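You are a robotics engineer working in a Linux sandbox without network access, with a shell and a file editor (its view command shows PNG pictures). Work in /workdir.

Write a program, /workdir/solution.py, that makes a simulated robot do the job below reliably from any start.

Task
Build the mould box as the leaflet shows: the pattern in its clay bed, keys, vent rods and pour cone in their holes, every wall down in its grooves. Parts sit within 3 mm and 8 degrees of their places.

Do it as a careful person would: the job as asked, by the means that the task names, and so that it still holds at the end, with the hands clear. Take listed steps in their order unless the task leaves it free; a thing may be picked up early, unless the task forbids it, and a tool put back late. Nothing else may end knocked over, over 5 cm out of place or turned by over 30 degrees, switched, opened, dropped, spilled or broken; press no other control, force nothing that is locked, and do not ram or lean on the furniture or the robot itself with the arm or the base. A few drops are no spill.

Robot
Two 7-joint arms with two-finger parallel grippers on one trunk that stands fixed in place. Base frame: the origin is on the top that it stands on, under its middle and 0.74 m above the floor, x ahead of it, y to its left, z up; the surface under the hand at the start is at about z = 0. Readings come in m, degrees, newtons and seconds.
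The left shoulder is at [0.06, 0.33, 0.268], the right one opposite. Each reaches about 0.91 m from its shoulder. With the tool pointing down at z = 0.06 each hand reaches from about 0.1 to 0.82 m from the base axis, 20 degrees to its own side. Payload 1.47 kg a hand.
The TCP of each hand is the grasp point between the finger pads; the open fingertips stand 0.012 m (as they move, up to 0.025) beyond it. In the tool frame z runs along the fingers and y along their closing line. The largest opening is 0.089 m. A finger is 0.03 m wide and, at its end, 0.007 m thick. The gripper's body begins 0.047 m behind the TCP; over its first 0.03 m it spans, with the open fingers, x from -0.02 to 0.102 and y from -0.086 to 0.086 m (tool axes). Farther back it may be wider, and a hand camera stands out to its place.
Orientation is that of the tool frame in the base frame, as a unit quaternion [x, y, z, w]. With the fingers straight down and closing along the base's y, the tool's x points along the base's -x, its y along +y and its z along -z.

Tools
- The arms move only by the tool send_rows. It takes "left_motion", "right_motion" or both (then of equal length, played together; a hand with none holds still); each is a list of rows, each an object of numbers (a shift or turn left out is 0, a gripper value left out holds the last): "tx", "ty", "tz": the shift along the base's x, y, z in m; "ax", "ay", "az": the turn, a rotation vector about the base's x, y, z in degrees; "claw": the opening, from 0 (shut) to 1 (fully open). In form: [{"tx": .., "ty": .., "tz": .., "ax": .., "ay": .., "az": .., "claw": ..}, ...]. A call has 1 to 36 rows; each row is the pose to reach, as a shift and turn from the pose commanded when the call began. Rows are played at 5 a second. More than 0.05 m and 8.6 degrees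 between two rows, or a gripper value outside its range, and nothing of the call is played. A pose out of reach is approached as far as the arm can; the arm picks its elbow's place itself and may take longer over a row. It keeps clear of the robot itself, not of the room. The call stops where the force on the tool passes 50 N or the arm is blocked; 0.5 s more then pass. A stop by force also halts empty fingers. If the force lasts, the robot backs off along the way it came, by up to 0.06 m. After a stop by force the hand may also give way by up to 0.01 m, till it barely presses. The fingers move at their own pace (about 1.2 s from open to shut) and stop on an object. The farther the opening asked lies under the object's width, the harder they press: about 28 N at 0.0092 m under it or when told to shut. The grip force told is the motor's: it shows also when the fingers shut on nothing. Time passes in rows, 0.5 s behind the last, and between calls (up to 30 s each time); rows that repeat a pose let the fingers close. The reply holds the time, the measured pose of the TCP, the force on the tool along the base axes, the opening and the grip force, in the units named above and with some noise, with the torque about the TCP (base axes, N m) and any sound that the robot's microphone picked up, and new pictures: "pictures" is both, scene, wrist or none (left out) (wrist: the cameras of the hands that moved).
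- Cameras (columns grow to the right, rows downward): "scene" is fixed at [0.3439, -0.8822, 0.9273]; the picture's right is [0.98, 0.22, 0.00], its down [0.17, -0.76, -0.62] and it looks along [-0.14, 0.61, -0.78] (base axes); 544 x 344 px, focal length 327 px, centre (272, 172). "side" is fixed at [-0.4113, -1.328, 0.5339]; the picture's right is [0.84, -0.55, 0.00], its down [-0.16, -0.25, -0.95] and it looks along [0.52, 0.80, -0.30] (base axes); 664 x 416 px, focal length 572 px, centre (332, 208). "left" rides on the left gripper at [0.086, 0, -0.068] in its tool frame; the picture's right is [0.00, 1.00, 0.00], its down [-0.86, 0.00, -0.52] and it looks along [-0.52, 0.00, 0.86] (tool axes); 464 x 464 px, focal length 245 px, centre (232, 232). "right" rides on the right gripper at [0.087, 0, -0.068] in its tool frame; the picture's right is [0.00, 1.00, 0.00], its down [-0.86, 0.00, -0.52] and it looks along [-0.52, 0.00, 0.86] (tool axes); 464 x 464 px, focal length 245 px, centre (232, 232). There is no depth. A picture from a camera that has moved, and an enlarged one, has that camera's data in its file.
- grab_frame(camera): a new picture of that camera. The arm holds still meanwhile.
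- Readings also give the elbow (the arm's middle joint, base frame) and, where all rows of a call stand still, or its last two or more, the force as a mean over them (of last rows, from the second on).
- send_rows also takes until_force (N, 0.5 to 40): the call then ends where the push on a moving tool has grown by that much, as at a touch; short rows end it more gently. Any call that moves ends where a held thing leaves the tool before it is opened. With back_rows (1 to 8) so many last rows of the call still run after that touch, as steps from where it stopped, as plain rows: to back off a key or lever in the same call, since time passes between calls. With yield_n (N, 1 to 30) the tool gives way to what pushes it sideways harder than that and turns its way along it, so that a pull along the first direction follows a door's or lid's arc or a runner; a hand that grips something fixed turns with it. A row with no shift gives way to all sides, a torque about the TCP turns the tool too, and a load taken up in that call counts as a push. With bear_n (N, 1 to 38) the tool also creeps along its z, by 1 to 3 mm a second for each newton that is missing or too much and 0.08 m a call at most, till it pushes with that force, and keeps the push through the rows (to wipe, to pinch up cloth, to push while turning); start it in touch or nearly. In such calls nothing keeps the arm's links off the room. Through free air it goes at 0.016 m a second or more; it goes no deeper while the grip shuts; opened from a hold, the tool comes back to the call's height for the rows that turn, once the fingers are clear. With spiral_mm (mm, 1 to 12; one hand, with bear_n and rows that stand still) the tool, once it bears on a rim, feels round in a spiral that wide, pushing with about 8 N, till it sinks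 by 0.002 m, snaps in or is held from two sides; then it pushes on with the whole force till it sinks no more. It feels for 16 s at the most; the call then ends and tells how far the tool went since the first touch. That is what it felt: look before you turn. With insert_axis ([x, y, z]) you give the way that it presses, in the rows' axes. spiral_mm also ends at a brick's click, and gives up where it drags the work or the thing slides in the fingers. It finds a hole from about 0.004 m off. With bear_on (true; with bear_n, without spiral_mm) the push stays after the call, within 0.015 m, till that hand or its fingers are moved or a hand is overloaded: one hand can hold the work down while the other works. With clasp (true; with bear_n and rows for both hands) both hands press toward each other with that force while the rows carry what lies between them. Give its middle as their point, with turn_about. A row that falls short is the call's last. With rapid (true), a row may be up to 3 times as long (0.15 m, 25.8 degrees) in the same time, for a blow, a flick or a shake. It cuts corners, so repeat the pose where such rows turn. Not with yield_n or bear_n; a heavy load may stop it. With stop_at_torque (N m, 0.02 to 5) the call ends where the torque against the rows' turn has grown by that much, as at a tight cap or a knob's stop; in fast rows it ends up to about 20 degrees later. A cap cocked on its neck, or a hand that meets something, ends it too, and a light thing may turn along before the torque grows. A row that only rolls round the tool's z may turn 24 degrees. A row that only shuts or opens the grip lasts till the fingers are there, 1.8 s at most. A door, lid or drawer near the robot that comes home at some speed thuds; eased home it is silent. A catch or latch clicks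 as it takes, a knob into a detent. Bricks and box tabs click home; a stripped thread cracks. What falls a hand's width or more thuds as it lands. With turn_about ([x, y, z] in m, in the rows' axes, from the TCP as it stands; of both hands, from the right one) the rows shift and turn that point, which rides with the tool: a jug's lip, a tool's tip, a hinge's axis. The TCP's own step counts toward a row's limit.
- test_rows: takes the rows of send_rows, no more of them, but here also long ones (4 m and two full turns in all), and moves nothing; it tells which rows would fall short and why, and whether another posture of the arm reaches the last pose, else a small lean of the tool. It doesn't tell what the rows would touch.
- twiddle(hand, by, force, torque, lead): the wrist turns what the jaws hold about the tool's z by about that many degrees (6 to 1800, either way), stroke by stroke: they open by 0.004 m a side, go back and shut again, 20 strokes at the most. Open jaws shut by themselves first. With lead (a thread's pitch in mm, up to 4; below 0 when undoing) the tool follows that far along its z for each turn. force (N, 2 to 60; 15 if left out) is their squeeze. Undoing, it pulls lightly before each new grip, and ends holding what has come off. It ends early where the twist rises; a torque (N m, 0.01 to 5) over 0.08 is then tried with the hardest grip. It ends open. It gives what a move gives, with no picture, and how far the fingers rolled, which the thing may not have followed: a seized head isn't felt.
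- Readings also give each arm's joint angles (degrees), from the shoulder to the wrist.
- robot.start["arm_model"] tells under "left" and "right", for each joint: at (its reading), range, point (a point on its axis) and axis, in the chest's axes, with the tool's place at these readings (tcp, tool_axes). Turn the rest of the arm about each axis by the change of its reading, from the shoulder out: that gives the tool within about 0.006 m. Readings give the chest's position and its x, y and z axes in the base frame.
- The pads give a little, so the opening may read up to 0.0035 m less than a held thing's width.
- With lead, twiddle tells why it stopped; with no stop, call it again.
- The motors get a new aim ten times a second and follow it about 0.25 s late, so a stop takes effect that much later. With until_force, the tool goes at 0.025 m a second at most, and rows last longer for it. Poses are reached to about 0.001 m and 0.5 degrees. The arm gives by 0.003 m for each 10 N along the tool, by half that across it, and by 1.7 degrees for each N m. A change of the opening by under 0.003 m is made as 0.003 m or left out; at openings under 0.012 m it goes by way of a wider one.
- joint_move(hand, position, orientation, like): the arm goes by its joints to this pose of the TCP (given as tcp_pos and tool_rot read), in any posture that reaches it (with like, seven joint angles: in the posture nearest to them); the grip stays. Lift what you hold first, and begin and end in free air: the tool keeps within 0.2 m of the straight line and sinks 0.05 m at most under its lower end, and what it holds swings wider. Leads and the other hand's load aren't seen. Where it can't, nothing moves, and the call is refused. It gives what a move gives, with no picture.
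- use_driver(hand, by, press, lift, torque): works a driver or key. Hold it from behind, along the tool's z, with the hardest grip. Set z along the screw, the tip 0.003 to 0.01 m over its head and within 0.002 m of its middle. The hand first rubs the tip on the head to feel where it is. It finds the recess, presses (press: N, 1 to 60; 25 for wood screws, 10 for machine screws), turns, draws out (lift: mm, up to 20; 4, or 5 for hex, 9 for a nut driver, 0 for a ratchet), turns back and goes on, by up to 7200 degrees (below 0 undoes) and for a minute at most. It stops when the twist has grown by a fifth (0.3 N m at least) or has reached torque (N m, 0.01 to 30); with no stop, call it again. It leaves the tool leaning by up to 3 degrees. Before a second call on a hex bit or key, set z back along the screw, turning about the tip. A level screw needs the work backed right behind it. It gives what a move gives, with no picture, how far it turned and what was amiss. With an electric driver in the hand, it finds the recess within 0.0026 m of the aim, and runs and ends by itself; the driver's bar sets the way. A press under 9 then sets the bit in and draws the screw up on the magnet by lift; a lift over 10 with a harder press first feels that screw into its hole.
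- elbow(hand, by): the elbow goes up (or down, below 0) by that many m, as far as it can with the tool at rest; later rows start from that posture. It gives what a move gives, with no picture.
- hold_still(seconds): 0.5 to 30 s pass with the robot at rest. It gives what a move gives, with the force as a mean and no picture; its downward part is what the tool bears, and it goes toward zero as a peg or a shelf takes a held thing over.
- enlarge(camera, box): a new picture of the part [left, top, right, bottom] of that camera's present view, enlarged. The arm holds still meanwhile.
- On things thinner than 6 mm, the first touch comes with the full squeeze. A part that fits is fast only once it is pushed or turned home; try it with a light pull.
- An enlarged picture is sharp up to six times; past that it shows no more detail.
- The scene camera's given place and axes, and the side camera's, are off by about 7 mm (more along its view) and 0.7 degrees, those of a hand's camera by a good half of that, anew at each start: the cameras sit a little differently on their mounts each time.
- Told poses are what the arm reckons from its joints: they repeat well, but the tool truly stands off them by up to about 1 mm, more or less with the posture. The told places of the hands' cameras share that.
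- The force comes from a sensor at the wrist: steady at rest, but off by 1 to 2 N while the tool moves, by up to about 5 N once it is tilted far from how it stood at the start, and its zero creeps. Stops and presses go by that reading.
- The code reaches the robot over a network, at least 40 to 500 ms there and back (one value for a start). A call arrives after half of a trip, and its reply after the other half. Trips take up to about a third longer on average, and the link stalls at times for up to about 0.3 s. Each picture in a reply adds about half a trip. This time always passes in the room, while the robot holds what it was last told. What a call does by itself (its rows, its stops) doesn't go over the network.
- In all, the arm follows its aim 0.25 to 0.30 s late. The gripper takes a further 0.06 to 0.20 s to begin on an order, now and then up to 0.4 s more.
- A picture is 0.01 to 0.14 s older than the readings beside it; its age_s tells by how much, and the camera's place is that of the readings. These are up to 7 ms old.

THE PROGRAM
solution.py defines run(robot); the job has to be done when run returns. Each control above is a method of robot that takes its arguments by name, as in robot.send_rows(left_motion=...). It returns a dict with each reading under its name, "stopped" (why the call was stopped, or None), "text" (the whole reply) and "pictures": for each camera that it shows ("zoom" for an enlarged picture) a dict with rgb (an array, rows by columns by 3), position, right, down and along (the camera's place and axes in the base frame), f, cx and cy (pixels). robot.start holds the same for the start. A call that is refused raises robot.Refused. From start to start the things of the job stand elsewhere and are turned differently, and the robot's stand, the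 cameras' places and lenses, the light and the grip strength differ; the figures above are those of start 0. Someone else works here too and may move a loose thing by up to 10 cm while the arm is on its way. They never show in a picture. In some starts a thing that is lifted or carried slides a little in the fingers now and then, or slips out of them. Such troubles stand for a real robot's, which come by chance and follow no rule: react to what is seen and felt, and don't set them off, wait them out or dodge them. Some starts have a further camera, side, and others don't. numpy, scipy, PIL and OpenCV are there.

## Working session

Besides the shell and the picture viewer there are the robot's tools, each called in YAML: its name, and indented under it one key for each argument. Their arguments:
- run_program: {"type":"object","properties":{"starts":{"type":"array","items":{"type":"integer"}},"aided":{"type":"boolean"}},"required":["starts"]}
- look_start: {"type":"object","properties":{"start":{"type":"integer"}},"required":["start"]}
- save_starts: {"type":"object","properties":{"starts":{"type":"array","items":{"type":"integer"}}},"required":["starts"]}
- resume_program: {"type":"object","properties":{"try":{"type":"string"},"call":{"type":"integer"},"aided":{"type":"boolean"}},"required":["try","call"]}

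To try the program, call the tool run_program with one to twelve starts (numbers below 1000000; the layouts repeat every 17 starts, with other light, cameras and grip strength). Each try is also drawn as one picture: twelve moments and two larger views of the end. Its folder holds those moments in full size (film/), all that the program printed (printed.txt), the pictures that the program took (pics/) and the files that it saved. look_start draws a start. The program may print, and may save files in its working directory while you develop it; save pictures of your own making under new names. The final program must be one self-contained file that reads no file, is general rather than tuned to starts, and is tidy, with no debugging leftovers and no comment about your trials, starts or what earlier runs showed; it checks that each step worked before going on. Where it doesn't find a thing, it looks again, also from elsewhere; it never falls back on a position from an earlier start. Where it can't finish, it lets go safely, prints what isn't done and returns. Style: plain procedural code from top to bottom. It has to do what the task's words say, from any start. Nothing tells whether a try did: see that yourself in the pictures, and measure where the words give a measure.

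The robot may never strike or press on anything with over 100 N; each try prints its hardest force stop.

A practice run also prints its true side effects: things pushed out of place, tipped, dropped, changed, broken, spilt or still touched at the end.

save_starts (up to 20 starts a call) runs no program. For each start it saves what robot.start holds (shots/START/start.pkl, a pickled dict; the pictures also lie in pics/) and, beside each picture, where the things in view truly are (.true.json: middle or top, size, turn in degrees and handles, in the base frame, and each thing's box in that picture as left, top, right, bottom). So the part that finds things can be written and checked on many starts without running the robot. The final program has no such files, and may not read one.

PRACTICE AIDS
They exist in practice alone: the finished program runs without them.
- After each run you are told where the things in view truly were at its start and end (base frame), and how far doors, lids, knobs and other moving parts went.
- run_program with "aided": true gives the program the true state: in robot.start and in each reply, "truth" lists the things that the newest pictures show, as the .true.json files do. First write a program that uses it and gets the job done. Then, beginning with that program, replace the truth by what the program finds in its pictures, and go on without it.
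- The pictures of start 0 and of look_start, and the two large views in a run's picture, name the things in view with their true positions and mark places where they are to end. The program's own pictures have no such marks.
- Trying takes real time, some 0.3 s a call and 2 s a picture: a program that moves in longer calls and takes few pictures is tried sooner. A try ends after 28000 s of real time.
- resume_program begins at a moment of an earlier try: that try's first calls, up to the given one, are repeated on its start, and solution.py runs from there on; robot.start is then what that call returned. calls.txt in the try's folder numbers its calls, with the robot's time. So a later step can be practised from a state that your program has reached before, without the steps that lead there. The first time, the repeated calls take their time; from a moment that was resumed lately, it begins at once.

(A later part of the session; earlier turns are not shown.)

```bash
cd /workdir && cat src/e_fit.py src/f_find.py
```

```text
# ---------------------------------------------------------------- fitting outlines to pictures

def along_loop(points, lengths, spacing):
    """Evenly spaced points on a closed loop with edges of these lengths, and the edge that each lies on."""
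    ends = np.cumsum(lengths)
    places = np.arange(spacing / 2, ends[-1], spacing)
    edge = np.searchsorted(ends, places)
    rest = ((ends[edge] - places) / lengths[edge])[:, None]
    return points[edge] * rest + np.roll(points, -1, 0)[edge] * (1 - rest), edge


def loop_outline(shot, pose, loop, spacing):
    """Points of a loop that runs clockwise in the picture, and their outward normals there."""
    pixels = project(shot, apply(pose, loop))
    steps = np.roll(pixels, -1, 0) - pixels
    points, edge = along_loop(loop, np.linalg.norm(steps, axis=1) + 1e-9, spacing)
    return points, unit(np.c_[steps[edge, 1], -steps[edge, 0]])


def silhouette(shot, pose, shape):
    """Points on a shape's outline as the camera sees it (in the shape's frame), and their normals."""
    hulls = [cv2.convexHull(np.float32(project(shot, apply(pose, piece))), returnPoints=False).ravel()
             for piece in shape]
    corners = [np.float32(project(shot, apply(pose, piece[hull]))) for piece, hull in zip(shape, hulls)]
    spacing = max(1.0, sum(cv2.arcLength(corner, True) for corner in corners) / 240)
    found = []
    for piece, hull, own in zip(shape, hulls, corners):
        points, normals = loop_outline(shot, pose, piece[hull], spacing)
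        outside = project(shot, apply(pose, points)) + 1.5 * normals
        keep = [all(other is own or cv2.pointPolygonTest(other, tuple(pixel), False) < 0 for other in corners)
                for pixel in outside.tolist()]
        found.append(np.c_[points, normals][keep])
    found = np.vstack(found)
    return found[:, :3], found[:, 3:]


def clay_edges(shot, pose):
    """Points on the edges of the clay's top (in the board's frame), and their normals away from the clay."""
    loops = [np.array(CLAY_OUTLINE[::-1] + [(x, -y) for x, y in CLAY_OUTLINE]),
             np.array(BED_OUTLINE[::-1] + [(x, -y) for x, y in BED_OUTLINE])]
    angles = np.radians(np.arange(0, 360, 15))
    for kind, foot, _, _ in PLACES:
        if kind in HOLE_RADIUS:
            loops.append(np.c_[np.cos(angles), np.sin(angles)] * HOLE_RADIUS[kind] + foot[:2])
    spacing = max(1.0, 0.002 / pixel_size(shot, pose[:3, 3]))
    found = [loop_outline(shot, pose, np.c_[loop * MM, np.full(len(loop), CLAY_TOP)], spacing) for loop in loops]
    return np.vstack([points for points, _ in found]), np.vstack([normals for _, normals in found])


def trace(shot, pixels, normals, reach, colour, usable):
    """Looks along each normal for the edge of that material: offsets in pixels, and how clear each edge is."""
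    step = max(0.5, reach / 24)
    rim = int(np.ceil(max(2.0, 0.004 * shot["f"]) / step))
    count = int(np.ceil(reach / step)) + rim
    offsets = np.arange(-count, count + 1) * step
    lines = pixels[:, None] + normals[:, None] * offsets[:, None]
    profile = sample(shot["rgb"], lines)
    slope = ndimage.gaussian_filter1d(profile, max(0.7, 0.002 * shot["f"]) / step, axis=1, order=1)
    like = sample(likeness(shot, colour), lines)
    inner, outer = np.roll(like, rim, 1), np.roll(like, -rim, 1)
    if colour in ("green", "white", "any"):
        strength = np.maximum(-slope.sum(2), 0)
        gate = inner * ramp(1 - np.roll(profile, -rim, 1).sum(2) / (np.roll(profile, rim, 1).sum(2) + 1), 0.02, 0.15)
    else:
        strength = np.linalg.norm(slope, axis=2)
        gate = np.maximum(inner - outer, 0)
    clear = sample(usable, lines) > 0.99
    gate = gate * np.roll(clear, rim, 1) * np.roll(clear, -rim, 1)
    peak = (strength >= np.roll(strength, 1, 1)) & (strength > np.roll(strength, -1, 1))
    score = (np.sqrt(strength) * gate * peak * np.exp(-(offsets / reach) ** 2))[:, rim:-rim]
    best, rows = score.argmax(1) + rim, np.arange(len(pixels))
    before, top, after = (strength[rows, best + shift] for shift in (-1, 0, 1))
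    fraction = np.clip(0.5 * (before - after) / np.minimum(before - 2 * top + after, -1e-6), -0.5, 0.5)
    return offsets[best] + fraction * step, gate[rows, best] * (score.max(1) > 0)


def match_edges(shot, pose, outline, colour, reach, usable):
    """The picture's edges near an outline, as lines that the outline's points should lie on."""
    points, normals = outline
    if len(points) < 8:
        return None
    pixels = project(shot, apply(pose, points))
    inside = sample(usable, pixels) > 0.99
    if inside.sum() < 8:
        return None
    points, normals, pixels = points[inside], normals[inside], pixels[inside]
    size = pixel_size(shot, apply(pose, points).mean(0))
    offsets, weights = trace(shot, pixels, normals, max(reach / size, 2.0), colour, usable)
    return dict(shot=shot, points=points, normals=normals, weights=weights, size=size, seen=inside.mean(),
                levels=(pixels * normals).sum(1) + offsets, noise=max(0.25 * MM, 0.5 * size))


def misfit(match, pose, camera=None):
    shot = match["shot"] if camera is None else dict(match["shot"], pose=camera)
    pixels = project(shot, apply(pose, match["points"]))
    return ((pixels * match["normals"]).sum(1) - match["levels"]) * match["size"]


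def solve(matches, errors, spread, start, reach):
    """Robust least squares. The unknowns are expected at 0, give or take spread; a spread of 0 fixes one."""
    spread = np.asarray(spread, float)
    free = np.flatnonzero(spread)
    noise = np.concatenate([np.full(len(match["points"]), match["noise"]) for match in matches])
    trust = np.concatenate([match["weights"] * min(1.0, 30 / len(match["points"])) for match in matches])
    x = np.array(start, float)
    for _ in range(4):
        error = errors(x) / noise
        slopes = np.column_stack([(errors(x + 0.01 * spread * (np.arange(len(x)) == i)) / noise - error) / 0.01
                                  for i in free])
        weight = trust / (1 + (error * noise / np.maximum(noise, reach / 3)) ** 2) ** 2
        normal = slopes.T @ (slopes * weight[:, None]) + np.eye(len(free))
        x[free] -= np.linalg.solve(normal, slopes.T @ (error * weight) + x[free] / spread[free]) * spread[free]
    return x


def agreement(matches, pose):
    """The share of the outlines that lies on clear edges."""
    hits = [np.minimum(2 * match["weights"], 1) * (np.abs(misfit(match, pose)) < 3 * match["noise"]) for match in matches]
    return float(np.average([hit.mean() for hit in hits], weights=[match["seen"] for match in matches]))


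def fit_pose(features, pose, pivot, spread, reach):
    """Shifts and turns pose, in the axes of pivot, till the outlines that go with it lie on the pictures' edges.

    A feature is a shot, the mask of its usable pixels, a function that gives an outline, and a material.
    Returns the pose and how well it agrees (0 to 1).
    """
    def moved(x):
        return pivot @ pose_of(x[:3], x[3:]) @ inverse(pivot) @ pose

    x = np.zeros(6)
    for near in (reach, reach, max(reach / 2, 1.5 * MM), max(reach / 4, 1.5 * MM), 1.0 * MM, 1.0 * MM):
        matches = [match_edges(shot, moved(x), outline(shot, moved(x)), colour, near, usable)
                   for shot, usable, outline, colour in features]
        matches = [match for match in matches if match]
        if not matches:
            return pose, 0.0
        x = solve(matches, lambda x: np.concatenate([misfit(match, moved(x)) for match in matches]), spread, x, near)
    return moved(x), agreement(matches, moved(x))


def fit_height(features, pose, pivot, lifts):
    """Like fit_pose, for a part that may stand higher or lower: first tries each lift on the edges that it shifts."""
    def crosswise(outline):
        def edges(shot, pose):
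            points, normals = outline(shot, pose)
            upward = unit(project(shot, apply(pose, points) + MM * UP) - project(shot, apply(pose, points)))
            keep = np.abs((normals * upward).sum(1)) > 0.6
            return points[keep], normals[keep]

        return edges

    ends = [(shot, usable, crosswise(outline), colour) for shot, usable, outline, colour in features]
    tries = [fit_pose(ends, shifted(pose, UP * lift), pivot, [0.0005, 0, 0.002, 0, 0, 0], 0.003) for lift in lifts]
    lift = max(((tried[2, 3] - pose[2, 3], score) for tried, score in tries), key=lambda fit: fit[1] - 2 * abs(fit[0]))[0]
    return fit_pose(features, shifted(pose, UP * lift), pivot, [0.0005, 0.0003, 0.001, 0.2, 0.4, 0.2], 0.002)


def over_clay(outline):
    """The part of an outline that lies higher than the clay's top."""
    def upper(shot, pose):
        points, normals = outline(shot, pose)
        keep = apply(pose, points)[:, 2] > CLAY_TOP - 0.001
        return points[keep], normals[keep]

    return upper


def outline_of(shape):
    return lambda shot, pose: silhouette(shot, pose, shape)


def level_spread(shift, turn):
    return [shift, shift, 0, 0, 0, turn]


def fingertip_edges(shot):
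    """Points on the outline of the open fingertips (in the tool's frame), and their normals into the fingers."""
    points, normals = [], []
    for side, ends in itertools.product((1, -1), FINGERTIP_EDGES):
        points.append(np.linspace(*ends, 8) * (1, side, 1) * MM)
        across, down = np.diff(project(shot, apply(shot["tool"], points[-1][[0, -1]])), axis=0)[0]
        normals.append(np.tile(side * unit(np.array([down, -across])), (8, 1)))
    return np.vstack(points), np.vstack(normals)


def calibrate(job, hand, shots, close):
    """Finds how the camera truly sits on the hand, and with it where the board is; returns how well that fits.

    All shots show the open fingers. The close ones show the board, each with the wrist turned differently.
    """
    def unpack(x):
        board = job["board"] @ pose_of((x[0], x[1], 0), (0, 0, x[2]))
        return [shifted(board, sway) for sway in x[9:].reshape(-1, 3)], pose_of(x[3:6], x[6:9])

    def errors(x):
        boards, mount = unpack(x)
        return np.concatenate([misfit(match, pose, match["shot"]["told"] @ mount)
                               for match, pose in zip(matches, boards + [shot["tool"] for shot in shots]) if match])

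    spread = [0.01, 0.01, 3, 0.004, 0.004, 0.005, 0.5, 0.5, 0.5] + [0.0004] * 3 * len(close)
    x = np.zeros(len(spread))
    for reach in np.array([7, 6, 4, 3, 2, 1.5, 1, 1]) * MM:
        boards, mount = unpack(x)
        matches = []
        for shot in shots + close:
            shot["pose"] = shot["told"] @ mount
        for shot, board in zip(close, boards):
            if reach > 5 * MM:
                features = [(shot, shot["free"], clay_edges, "green")]
                board, _ = fit_pose(features, board, board, [0.01, 0.01, 0.01, 1, 1, 3], 0.012)
            matches.append(match_edges(shot, board, clay_edges(shot, board), "green", min(reach, 4 * MM), shot["free"]))
        for shot in shots if reach < 5 * MM else []:
            matches.append(match_edges(shot, shot["tool"], fingertip_edges(shot), "any", reach, shot["free"] | True))
        if not all(matches[:len(close)]):
            return 0.0
        x = solve([match for match in matches if match], errors, spread, x, 3 * reach)
    job["board"], job["mount"][hand] = job["board"] @ pose_of((x[0], x[1], 0), (0, 0, x[2])), unpack(x)[1]
    for shot in shots + close:
        shot["pose"] = shot["told"] @ job["mount"][hand]
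    return agreement(matches[:len(close)], job["board"])


# ---------------------------------------------------------------- finding things

CELL = 0.003
GRID_X, GRID_Y = np.arange(-0.12, 0.80, CELL), np.arange(-0.75, 0.75, CELL)
GRID = np.stack(np.meshgrid(GRID_X, GRID_Y, indexing="ij"), -1)
LEVELS = np.arange(0.0015, 0.11, CELL)


def from_above(shot, image, height):
    """An image of this shot laid onto the grid, as if all that it shows lay at that height."""
    corner = np.array([GRID_X[0], GRID_Y[0], height]) - shot["pose"][:3, 3]
    lens = np.array([[shot["f"], 0, shot["centre"][0]], [0, shot["f"], shot["centre"][1]], [0, 0, 1]])
    warp = lens @ shot["pose"][:3, :3].T @ np.c_[[0, CELL, 0], [CELL, 0, 0], corner]
    return cv2.warpPerspective(np.float32(image), warp, GRID.shape[1::-1], flags=cv2.WARP_INVERSE_MAP | cv2.INTER_LINEAR)


def consensus(shots, images, height, doubt=0.5):
    """The mean of the shots' images at each grid cell of that height; less where few shots see the cell."""
    total = sum(from_above(shot, image * shot["free"], height) for shot, image in zip(shots, images))
    return total / (sum(from_above(shot, shot["free"], height) for shot in shots) + doubt)


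def colour_map(shots, colour, height):
    return consensus(shots, [likeness(shot, colour) for shot in shots], height)


def patches(mask):
    """The connected parts of a mask, the largest first."""
    labels, count = ndimage.label(mask)
    sizes = np.bincount(labels.ravel())[1:]
    return [labels == index + 1 for index in np.argsort(-sizes)[:6] if count]


def table_cast(shots):
    """The colour of the table top in these shots: most of what lies before the robot is table."""
    top = np.c_[GRID[90:210:3, 120:380:3].reshape(-1, 2), np.zeros(40 * 87)]
    colours = [sample(np.dstack(log_colour(shot)[:2]), project(shot, top))[sample(shot["free"], project(shot, top)) > 0.99]
               for shot in shots]
    return np.median(np.vstack(colours), axis=0)


def best_views(shots, point, count, size=0.03):
    """The shots that show a point and its surroundings free of the fingers, and largest."""
    def worth(shot):
        shown = sample(shot["free"], project(shot, point + size * np.vstack([np.eye(3), -np.eye(3), np.zeros(3)])))
        return shown[-1] * shown.mean() ** 4 * shot["f"] / np.linalg.norm(shot["pose"][:3, 3] - point)

    return [shot for shot in sorted(shots, key=worth, reverse=True)[:count] if worth(shot) > 0]


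def board_guesses(shots):
    """Poses that the board might have, from the green of its clay."""
    guesses = []
    for patch in patches(colour_map(shots, "green", CLAY_TOP) > 0.5)[:3]:
        corners = cv2.boxPoints(cv2.minAreaRect(np.float32(GRID[patch])))
        side = max(corners[1] - corners[0], corners[2] - corners[1], key=np.linalg.norm)
        guesses += [pose_of((*corners.mean(0), 0), (0, 0, heading(side) + turn)) for turn in (0, 180)]
    return guesses


def best_strip(image, strips, headings):
    """Where on the grid a set of strips (x range, y range, weight) sums the image highest: score and pose."""
    reach = int(np.ceil(max(np.hypot(np.abs(x).max(), np.abs(y).max()) for x, y, _ in strips) / CELL))
    offsets = np.moveaxis(np.mgrid[-reach:reach + 1, -reach:reach + 1, 0:1][..., 0], 0, -1) * CELL
    best = (-np.inf, None)
    for turn in headings:
        local = apply(pose_of(turn=(0, 0, -turn)), offsets)
        kernel = np.zeros(local.shape[:2], np.float32)
        for x, y, weight in strips:
            inside = np.prod([ramp(np.minimum(local[..., i] - low, high - local[..., i]), -CELL / 2, CELL / 2)
                              for i, (low, high) in enumerate((x, y))], axis=0)
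            kernel += weight * inside / inside.sum()
        scores = cv2.filter2D(np.float32(image), -1, kernel, borderType=cv2.BORDER_CONSTANT)
        cell = np.unravel_index(scores.argmax(), scores.shape)
        if scores[cell] > best[0]:
            best = (scores[cell], pose_of((*GRID[cell], 0), (0, 0, turn)))
    return best


def grid_in(pose):
    """The grid's cells in the axes of a pose on the table."""
    return (GRID - pose[:2, 3]) @ pose[:2, :2]


def find_fixtures(shots, board):
    """Heights on the grid of what only has to be avoided: wooden holders, the clay tub, the leaning leaflet."""
    wood = ndimage.binary_opening(colour_map(shots, "wood", 0.015) > 0.35, iterations=1)
    away = np.linalg.norm(GRID - board[:2, 3], axis=2) > 0.15
    tub = max((ndimage.binary_opening((colour_map(shots, "green", height) > 0.6) & away, iterations=8)
               for height in np.arange(0.06, 0.16, 0.02)), key=np.sum)
    heights = np.maximum(0.021 * wood, 0.14 * ndimage.binary_dilation(tub, iterations=4))
    foot_line = [((0, 0.012), (-0.21, 0.21), 0.7), ((0.012, 0.08), (-0.21, 0.21), 0.3), ((-0.012, 0), (-0.21, 0.21), -1)]
    white = (colour_map(shots, "white", 0.0) - 0.5) * (np.abs(GRID[..., 0] - 0.53) < 0.19)
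    score, foot = best_strip(white, foot_line, np.arange(-24, 25, 2))
    if score > 0.3:
        behind, beside = np.moveaxis(grid_in(foot), -1, 0)
        heights = np.maximum(heights, np.minimum(1.5 * (behind + CELL), 0.27) * (np.abs(beside) < 0.23))
    return heights


def face_of(kind, direction):
    """A function that gives the outline of the face of a wall or post that looks most nearly in that direction."""
    def outline(shot, pose):
        corners, facing = PARTS[kind]["shape"][0], direction @ pose[:3, :3]
        face = corners[np.argsort(corners[:, np.abs(facing).argmax()] * max(facing, key=abs))[4:]]
        order = cv2.convexHull(np.float32(project(shot, apply(pose, face))), returnPoints=False).ravel()
        return loop_outline(shot, pose, face[order], max(1.0, 0.0015 / pixel_size(shot, middle(kind, pose))))

    return outline


def part_outline(kind):
    return face_of(kind, UP) if kind in WALLS else outline_of(PARTS[kind]["shape"])


def middle(kind, pose):
    return apply(pose, [0, 0, PARTS[kind]["length"] / 2])


def fit_part(shots, kind, pose, spread, reach):
    features = [(shot, shot["free"], part_outline(kind), PARTS[kind]["colour"]) for shot in shots]
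    return fit_pose(features, pose, pose_of(middle(kind, pose)), spread, reach)


def overlap(shots, kind, pose):
    """How well the part's colour fills its silhouette and leaves a rim around it free (0 to 1)."""
    scores = []
    for shot in shots:
        like, shape = likeness(shot, PARTS[kind]["colour"]), placed_shape(kind, pose)
        inside = covered(shot, shape) & shot["free"]
        around = covered(shot, shape, 0.008 / pixel_size(shot, pose[:3, 3])) & shot["free"]
        if inside.sum() > 8:
            scores.append(like[inside].sum() / (inside.sum() + 0.5 * like[around & ~inside].sum()))
    return float(np.mean(scores)) if scores else 0.0


def pose_along(kind, centre, axis, roll=0.0):
    """The pose of a part with the centre of its bulk there and its z along axis."""
    slope = np.degrees(np.arccos(np.clip(axis[2], -1, 1)))
    return (pose_of(centre, (0, 0, heading(axis))) @ pose_of(turn=(0, slope, 0))
            @ pose_of((0, 0, -PARTS[kind]["bulk"]), (0, 0, roll)))


def guesses_for(kind, cloud):
    """Poses that a part might have in a cloud of its colour: each with its freedom and a bonus for being likely."""
    centre = cloud.mean(0)
    axis = np.linalg.eigh(np.cov(cloud.T))[1][:, -1]
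    level = np.r_[np.linalg.eigh(np.cov(cloud[:, :2].T))[1][:, -1], 0]
    signs = (1, -1) if kind in HEADED else (1,)
    guesses = []
    for height, slope in PARTS[kind]["rests"]:
        plumb = slope % 180 == 0
        turning = 20 * (kind == "post" or not plumb)
        for sign, roll in ((1, 0), (1, 45))[:1 + (kind == "post")] if plumb else [(sign, 0) for sign in signs]:
            direction = sign * level * np.sin(np.radians(slope)) + UP * np.cos(np.radians(slope))
            guesses.append((pose_along(kind, np.r_[centre[:2], height * MM], direction, roll),
                            level_spread(0.008, turning), 0.06))
            if centre[2] > height * MM + 0.008:
                guesses.append((pose_along(kind, centre, direction, roll), [0.006, 0.006, 0.008, 0, 0, turning], 0.02))
    if abs(axis[2]) < 0.97:
        guesses += [(pose_along(kind, centre, sign * axis), [0.005] * 3 + [10] * 3, 0.0) for sign in signs]
    return guesses


def pose_from_cloud(shots, kind, cloud):
    """The pose in which a part explains a cloud of its colour best, standing, lying or leaning; and how well."""
    shots = best_views(shots, cloud.mean(0), 5, PARTS[kind]["length"] / 2)
    fits = []
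    for guess, spread, bonus in guesses_for(kind, cloud):
        pose, score = fit_part(shots, kind, guess, spread, max(0.006, PARTS[kind]["length"] / 12))
        sunk = np.vstack(placed_shape(kind, pose))[:, 2].min() < -0.003
        fits.append((pose, (score + overlap(shots, kind, pose)) / 2 + bonus - 0.2 * sunk))
    return max(fits, key=lambda fit: fit[1])


def distance_from_axis(kind, pose, points):
    local = apply(inverse(pose), points)
    return np.linalg.norm(local - np.clip(local * UP, 0, PARTS[kind]["length"]), axis=-1)


def find_coloured(shots, kind, count, allowed):
    """Poses of up to so many parts of a kind, where the shots agree on its colour in allowed space."""
    part = PARTS[kind]
    volume = np.dstack([colour_map(shots, part["colour"], height) for height in LEVELS]) * allowed[..., None]
    volume = ndimage.uniform_filter(volume, max(1, int(part["width"] / CELL / 2)) | 1)
    found = []
    for _ in range(count + 4):
        peak = np.unravel_index(volume.argmax(), volume.shape)
        if volume[peak] < 0.2 or sum(score > 0.7 for _, score in found) >= count:
            break
        reach = int(part["length"] / CELL)
        window = tuple(slice(max(index - reach, 0), index + reach + 1) for index in peak[:2])
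        near = volume[window]
        rows, columns, levels = np.indices(near.shape)
        points = np.concatenate([GRID[window][rows, columns], LEVELS[levels][..., None]], axis=3)
        labels, _ = ndimage.label(near > 0.7 * volume[peak], np.ones((3, 3, 3)))
        core = labels == labels.ravel()[near.argmax()]
        core = ndimage.binary_dilation(core) if core.sum() < 8 else core
        pose, score = pose_from_cloud(shots, kind, points[core])
        near[ndimage.distance_transform_edt(~core) * CELL < part["width"] / 2 + 0.004] = 0
        if score > 0.6:
            near[distance_from_axis(kind, pose, points) < part["width"] / 2 + 0.006] = 0
        found.append((pose, score))
        found = [fit for fit in found if not any(
            rival[1] > fit[1] and distance_from_axis(kind, rival[0], middle(kind, fit[0])) < 0.8 * part["width"]
            for rival in found)]
    return [pose for pose, score in sorted(found, key=lambda fit: -fit[1])[:count] if score > 0.38]


def upper_edge(kind):
    """The strips that make the picture of a standing wall from above: a bright line with less around it."""
    half = PARTS[kind]["shape"][0][:, 0].max()
    return ([((-half, half), (-0.003, 0.003), 1)]
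            + [((-half, half), np.sort([sign * 0.005, sign * 0.011]), -0.45) for sign in (1, -1)]
            + [(np.sort([sign * (half + 0.002), sign * (half + 0.012)]), (-0.003, 0.003), -0.15) for sign in (1, -1)])


def find_walls(shots, counts, allowed):
    """Kinds and poses of the walls that stand in the rack, from the bright lines of their upper edges."""
    images = [likeness(shot, "white") * np.exp(np.minimum(likeness(shot, "light"), 1.0)) for shot in shots]
    bright = consensus(shots, images, 0.078) * allowed
    found = []
    for kind, enough in (("long wall", 0.75), ("short wall", 0.55)):
        untried, half = bright.copy(), PARTS[kind]["shape"][0][:, 0].max()
        for _ in range(counts[kind] + 2):
            if sum(wall[0] == kind for wall in found) >= counts[kind]:
                break
            _, line = best_strip(untried, upper_edge(kind), np.arange(0, 180, 2))
            guess = shifted(line, 0.006 * UP)
            pose, score = fit_part(best_views(shots, middle(kind, guess), 4, 0.07), kind, guess, level_spread(0.004, 2), 0.004)
            strip = (np.abs(grid_in(line)) < (half + 0.01, 0.008)).all(2)
            untried[strip] = 0
            DEV('wall', kind=kind, at=pose[:2, 3].round(3), score=round(score, 2))  #dev
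            if score > enough:
                bright[strip] = 0
                found.append((kind, pose))
    return found
```

```bash
cd /workdir && cat src/g_plan.py
```

```text
# ---------------------------------------------------------------- choosing grips

# Ways to hold a part: the tool's tilts from the part's z (degrees); the height of a point on the part's axis, how far
# it lies from the fingertips and from the pads' middle line toward the part's top (mm); a cost.
# The costly ones are for parts that have fallen over.
GRIPS = {
    "pattern": [((90,), 49, 7, 0, 0), ((90,), 49, 2.5, 0, 3), ((45,), 45, 0, 6, 4)],
    "key": [((0,), 19, 5.5, 0, 0), ((20, 35), 19, 4, -9, 0), ((35,), 17, 0, 8, 4), ((45,), 17, 0, 6.7, 4),
            ((55,), 17, 0, 4.5, 4), ((90,), 17, 6, 0, 4), ((125, 135), 16.5, 0, 0, 4), ((180,), 16, 4, 0, 4)],
    "rod": [((0, 20, 35), 49, 20, 0, 0), ((0, 20, 35), 49, 11, 0, 1), ((35, 45, 55), 46, 0, 12.5, 4),
            ((90,), 30, 2.5, 0, 4)],
    "cone": [((0, 20, 35), 53, 20, 0, 0), ((0, 20, 35), 53, 8, 0, 1), ((25, 35, 45), 40, 0, 0, 4),
             ((80,), 48, 9, 0, 4), ((125, 135), 52, 0, 9, 4), ((180,), 45, 10, 0, 4)],
    "post": [((0, 20, 35), 77, 20, 0, 0), ((0, 20, 35), 77, 11, 0, 1), ((35, 45, 55), 62, 0, 0, 4),
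             ((90,), 44, 9, 0, 4)],
    "short wall": [((0, 20, 35), 61, 12, 0, 0)],
    "long wall": [((0, 20, 35), 61, 12, 0, 0)],
}
HOVER = 0.035


def surface_points(pieces):
    points = []
    for piece in pieces:
        axes = [np.linspace(low, high, int((high - low) / CELL) + 2) for low, high in zip(piece.min(0), piece.max(0))]
        lattice = np.stack(np.meshgrid(*axes), -1).reshape(-1, 3)
        planes = ConvexHull(piece).equations
        height = (lattice @ planes[:, :3].T + planes[:, 3]).max(1)
        points += [piece, lattice[(height < 1e-6) & (height > -0.7 * CELL)]]
    return np.vstack(points)


@functools.lru_cache(None)
def surface_of(kind):
    return surface_points(BOARD_SHAPE if kind == "board" else PARTS[kind]["shape"])


def fixture_points(heights):
    """Points on the fixtures of a height map, and on the robot's own bases and mast."""
    for centre, radius, height in [(SHOULDER[hand][:2], 0.064, 0.012) for hand in HANDS] + [((0, 0), 0.05, 0.3)]:
        heights = np.maximum(heights, height * (np.linalg.norm(GRID - centre, axis=2) < radius))
    points = [np.c_[GRID[heights > 0], heights[heights > 0]]]
    for level in np.arange(0.006, 0.3, 0.012):
        rim = (heights > level) & ~ndimage.binary_erosion(heights > level)
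        points.append(np.c_[GRID[rim], np.full(rim.sum(), level)])
    return np.vstack(points)


def seat_of(job, place):
    return job["board"] @ place["pose"]


def known_parts(job, but=None):
    """Kind and pose of each part that lies about or is built in, except the thing or place but."""
    return ([(thing["kind"], thing["pose"]) for thing in job["things"] if thing is not but]
            + [(place["kind"], seat_of(job, place)) for place in job["places"] if place["filled"] and place is not but])


def obstacles_for(job, thing):
    """Points on all that stands about besides this thing: those of the board, and the rest."""
    rest = [apply(pose, surface_of(kind)) for kind, pose in known_parts(job, thing)]
    return apply(job["board"], surface_of("board")), np.vstack(rest + [job["fixtures"]])


def crowding(obstacles, pose, openings):
    """The cost of a hand's nearness to things; infinite where it would touch them or the table."""
    boxes = [piece for opening in openings for piece in hand_boxes(opening)]
    lowest = apply(pose, np.array(boxes))[..., 2].min(1)
    if lowest.min() < -0.002 or lowest[len(finger_boxes(0)):len(hand_boxes(0))].min() < 0.004:
        return np.inf
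    board, rest = (clearance(points, pose, boxes) for points in obstacles)
    if min(board, rest) < 0.0005:
        return np.inf
    return 4 * (1 - rest / 0.012) ** 3 + (1 - board / 0.012) ** 3


def strain(job, hand, pose):
    """The cost of a pose for an arm; infinite where it can hardly be reached."""
    wrist = pose[:3, 3] - 0.24 * pose[:3, 2]
    if wrist[2] < 0.14 or abs(pose[2, 1]) > 0.5:
        return np.inf
    _, bearing, _, turn, tilt = around_base(hand, pose)
    reach, apart = (np.hypot(*(wrist - SHOULDER[arm])[:2]) for arm in (hand, other(hand)))
    if not 0.155 < reach < 0.74 or apart < 0.17 or abs(turn) > 150 or abs(bearing) > 125:
        return np.inf
    limits = [ramp(reach, 0.23, 0.155), ramp(reach, 0.6, 0.74), ramp(apart, 0.25, 0.17), ramp(abs(turn), 95, 150),
              ramp(-SIDE[hand] * bearing, 45, 70)]
    failures = sum(arm == hand and is_near(pose, failed, 0.04, 20) for arm, failed in job["failed"])
    return 3 * np.square(limits).sum() + abs(turn) / 300 + abs(tilt) / 15 + 10 * abs(pose[2, 1]) + 4 * failures


def is_upright(pose):
    return pose[2, 2] > 0.999


def is_plumb(pose):
    return abs(pose[2, 2]) > 0.999


def turned(pose, turns):
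    return [pose @ pose_of(turn=(0, 0, turn)) for turn in turns]


def alike_poses(kind, pose):
    """The poses that such a part can't be told apart in."""
    if kind in ROUND and is_plumb(pose):
        return turned(pose, range(0, 360, 15))
    if kind in ROUND:
        pose = pose_along(kind, apply(pose, [0, 0, PARTS[kind]["bulk"]]), pose[:3, 2])
    poses = turned(pose, (0,) if kind == "post" else (0, 180))
    if kind in ("rod", "post") and not is_upright(pose):
        axis = unit(np.array([1, kind == "post", 0], float))
        poses += [alike @ pose_of((0, 0, PARTS[kind]["length"]), 180 * axis) for alike in poses]
    return poses


def grips_for(kind):
    """Tool poses in a part's frame in which the hand may hold it, each with its cost."""
    tip, grips = fingertip(PARTS[kind]["width"]), []
    sides = (0, 90, 180, 270) if kind == "post" else (0,)
    alongs = (0, 26, -26) if kind in WALLS else (0,)
    for tilts, height, depth, offset, cost in GRIPS[kind]:
        for tilt, side, along in itertools.product(np.union1d(tilts, np.negative(tilts)), sides, alongs):
            pads = pose_of((-np.sign(tilt) * offset * MM, 0, depth * MM - tip))
            grips.append((tool_pose((along * MM, 0, height * MM), side, tilt) @ pads, cost + abs(along) / 50))
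    return grips


def open_seats(job, thing):
    """The open places as targets for a part. A post has to stand before its grooves can be seen."""
    kind = thing["kind"]
    return [dict(place=place, pose=pose, depth=place["depth"], cost=0.0) for place in job["places"]
            if place["kind"] == kind and not place["filled"] and (kind != "post" or is_upright(thing["pose"]))
            for pose in alike_poses(kind, seat_of(job, place))]


def free_spots(job, thing):
    """Targets on the table where a part can be set down, to be gripped anew or by the other hand."""
    kind = thing["kind"]
    spots = np.array(list(itertools.product(np.arange(0.14, 0.47, 0.04), np.arange(-0.48, 0.5, 0.04))))
    room = KDTree(np.vstack(obstacles_for(job, thing))[:, :2]).query(spots)[0]
    costs = [3 * ramp(free, 0.11, 0.04) + 3 * np.linalg.norm(spot - job["board"][:2, 3])
             + sum(min(strain(job, hand, tool_pose((*spot, 0.05), heading(spot - SHOULDER[hand][:2]))), 3) for hand in HANDS)
             for spot, free in zip(spots, room)]
    targets = []
    for index in [index for index in np.argsort(costs) if room[index] > 0.04][:14]:
        poses = [(pose, 0) for pose in turned(pose_of((*spots[index], 0)), range(0, 360, 30)) if kind != "pattern"]
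        height, slope = next(rest for rest in PARTS[kind]["rests"][::-1] if rest[1] % 180)
        if room[index] > 0.03 + PARTS[kind]["length"] / 2 and (kind == "pattern" or not is_upright(thing["pose"])):
            for hand, side in itertools.product(HANDS, (90, -90)):
                lean = pose_of(turn=(0, 0, heading(spots[index] - SHOULDER[hand][:2]) + side)) @ pose_of(turn=(0, slope, 0))
                lying = pose_along(kind, (*spots[index], height * MM), lean[:3, 2])
                poses += [(pose, 12) for pose in turned(lying, (0, 180))]
        targets += [dict(place=None, pose=pose, depth=0.0, cost=costs[index] + cost) for pose, cost in poses]
    return targets


def release_gap(job, kind, target, tool):
    """How far above its seat a part has to be let go so that the fingertips stay over the clay."""
    if target["place"] is None:
        return 0.0
    return max(0.0, CLAY_TOP + 0.001 - apply(tool, np.vstack(finger_boxes(PARTS[kind]["width"])))[:, 2].min())


def hover_over(kind, pose, tool):
    """The pose over a grip from which the hand looks at the part and comes down."""
    top = np.vstack(placed_shape(kind, pose))[:, 2].max()
    tips = apply(tool, np.vstack(finger_boxes(PARTS[kind]["width"])))[:, 2].min()
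    return shifted(tool, UP * (top + HOVER - tips))


def weigh_pick(kind, pick, obstacles):
    """Adds the cost of the room that the fingers have at a pick, and chooses how far they open."""
    width = PARTS[kind]["width"]
    cost, pick["opening"] = min((crowding(obstacles, pick["tool"], [width + play]) + extra, width + play)
                                for play, extra in ((0.012, 0), (0.006, 1.5)))
    pick["cost"] += cost


def weigh_put(job, kind, put, obstacles):
    """Adds the cost of the room that the fingers have at a target."""
    width, put["gap"] = PARTS[kind]["width"], release_gap(job, kind, put, put["tool"])
    put["cost"] += np.inf if put["gap"] > 0.45 * put["depth"] else 100 * put["gap"] + crowding(
        obstacles, shifted(put["tool"], UP * put["gap"]), [width, width + 0.006])


def out_of_reach(job, hand, kind, pick, put):
    """Asks the robot about the way to a pick and on to a target; returns the end that it can't reach, or None."""
    park(job, other(hand))
    over_part, over_target = hover_over(kind, pick["pose"], pick["tool"]), shifted(put["tool"], UP * (put["depth"] + HOVER))
    fetch = route_from_here(job, hand, over_part) + straight(over_part, shifted(pick["tool"], -0.012 * UP), 0.02)
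    bring = route(job, hand, over_part, over_target) + straight(over_target, shifted(put["tool"], -0.012 * UP), 0.02)
    pick["reached"] = pick.get("reached") or in_reach(job, hand, fetch, pick["opening"])
    if not pick["reached"]:
        return pick
    return None if in_reach(job, hand, fetch + [over_part] + bring, pick["opening"]) else put


def cheapest_first(ends):
    return sorted((end for end in ends if end["cost"] < np.inf), key=lambda end: end["cost"])


def choose_plan(job, thing, targets):
    """The cheapest way to take a part to one of these targets that an arm can follow, or None."""
    def ends_for(hand, grip, ends):
        return cheapest_first(dict(end, tool=end["pose"] @ grip, cost=end["cost"] + strain(job, hand, end["pose"] @ grip))
                              for end in ends)

    kind, obstacles, ways, refusals = thing["kind"], obstacles_for(job, thing), [], 0
    sources = [dict(pose=pose, cost=0.0) for pose in alike_poses(kind, thing["pose"])]
    for hand, (grip, cost) in itertools.product(HANDS, grips_for(kind)):
        picks = ends_for(hand, grip, sources)
        ways.append(dict(hand=hand, cost=cost + 0.4 * (hand != job["working"]), picks=picks,
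                         puts=ends_for(hand, grip, targets) if picks else []))
    while refusals < 60:
        ways = [way for way in ways if way["picks"] and way["puts"]]
        if not ways:
            break
        way = min(ways, key=lambda way: way["cost"] + way["picks"][0]["cost"] + way["puts"][0]["cost"])
        hand, pick, put, changed = way["hand"], way["picks"][0], way["puts"][0], [way]
        if "opening" not in pick:
            weigh_pick(kind, pick, obstacles)
        elif "gap" not in put:
            weigh_put(job, kind, put, obstacles)
        else:
            refused = out_of_reach(job, hand, kind, pick, put)
            if refused is None:
                return dict(hand=hand, thing=thing, pick=pick, put=put, cost=way["cost"] + pick["cost"] + put["cost"])
            refusals, changed = refusals + 1, [way for way in ways if way["hand"] == hand]
            for end in [end for way in changed for end in way["picks"] + way["puts"]]:
                if is_near(end["tool"], refused["tool"], 0.03, 17):
                    end["cost"] = np.inf
        for way in changed:
            way.update(picks=cheapest_first(way["picks"]), puts=cheapest_first(way["puts"]))
    return None


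def plan_for(job, thing):
    """A way to take a part straight to its place, or else by way of a free spot on the table; or None."""
    plan = choose_plan(job, thing, open_seats(job, thing))
    if plan is None and thing["kind"] not in WALLS:
        plan = choose_plan(job, thing, free_spots(job, thing))
    return plan
```

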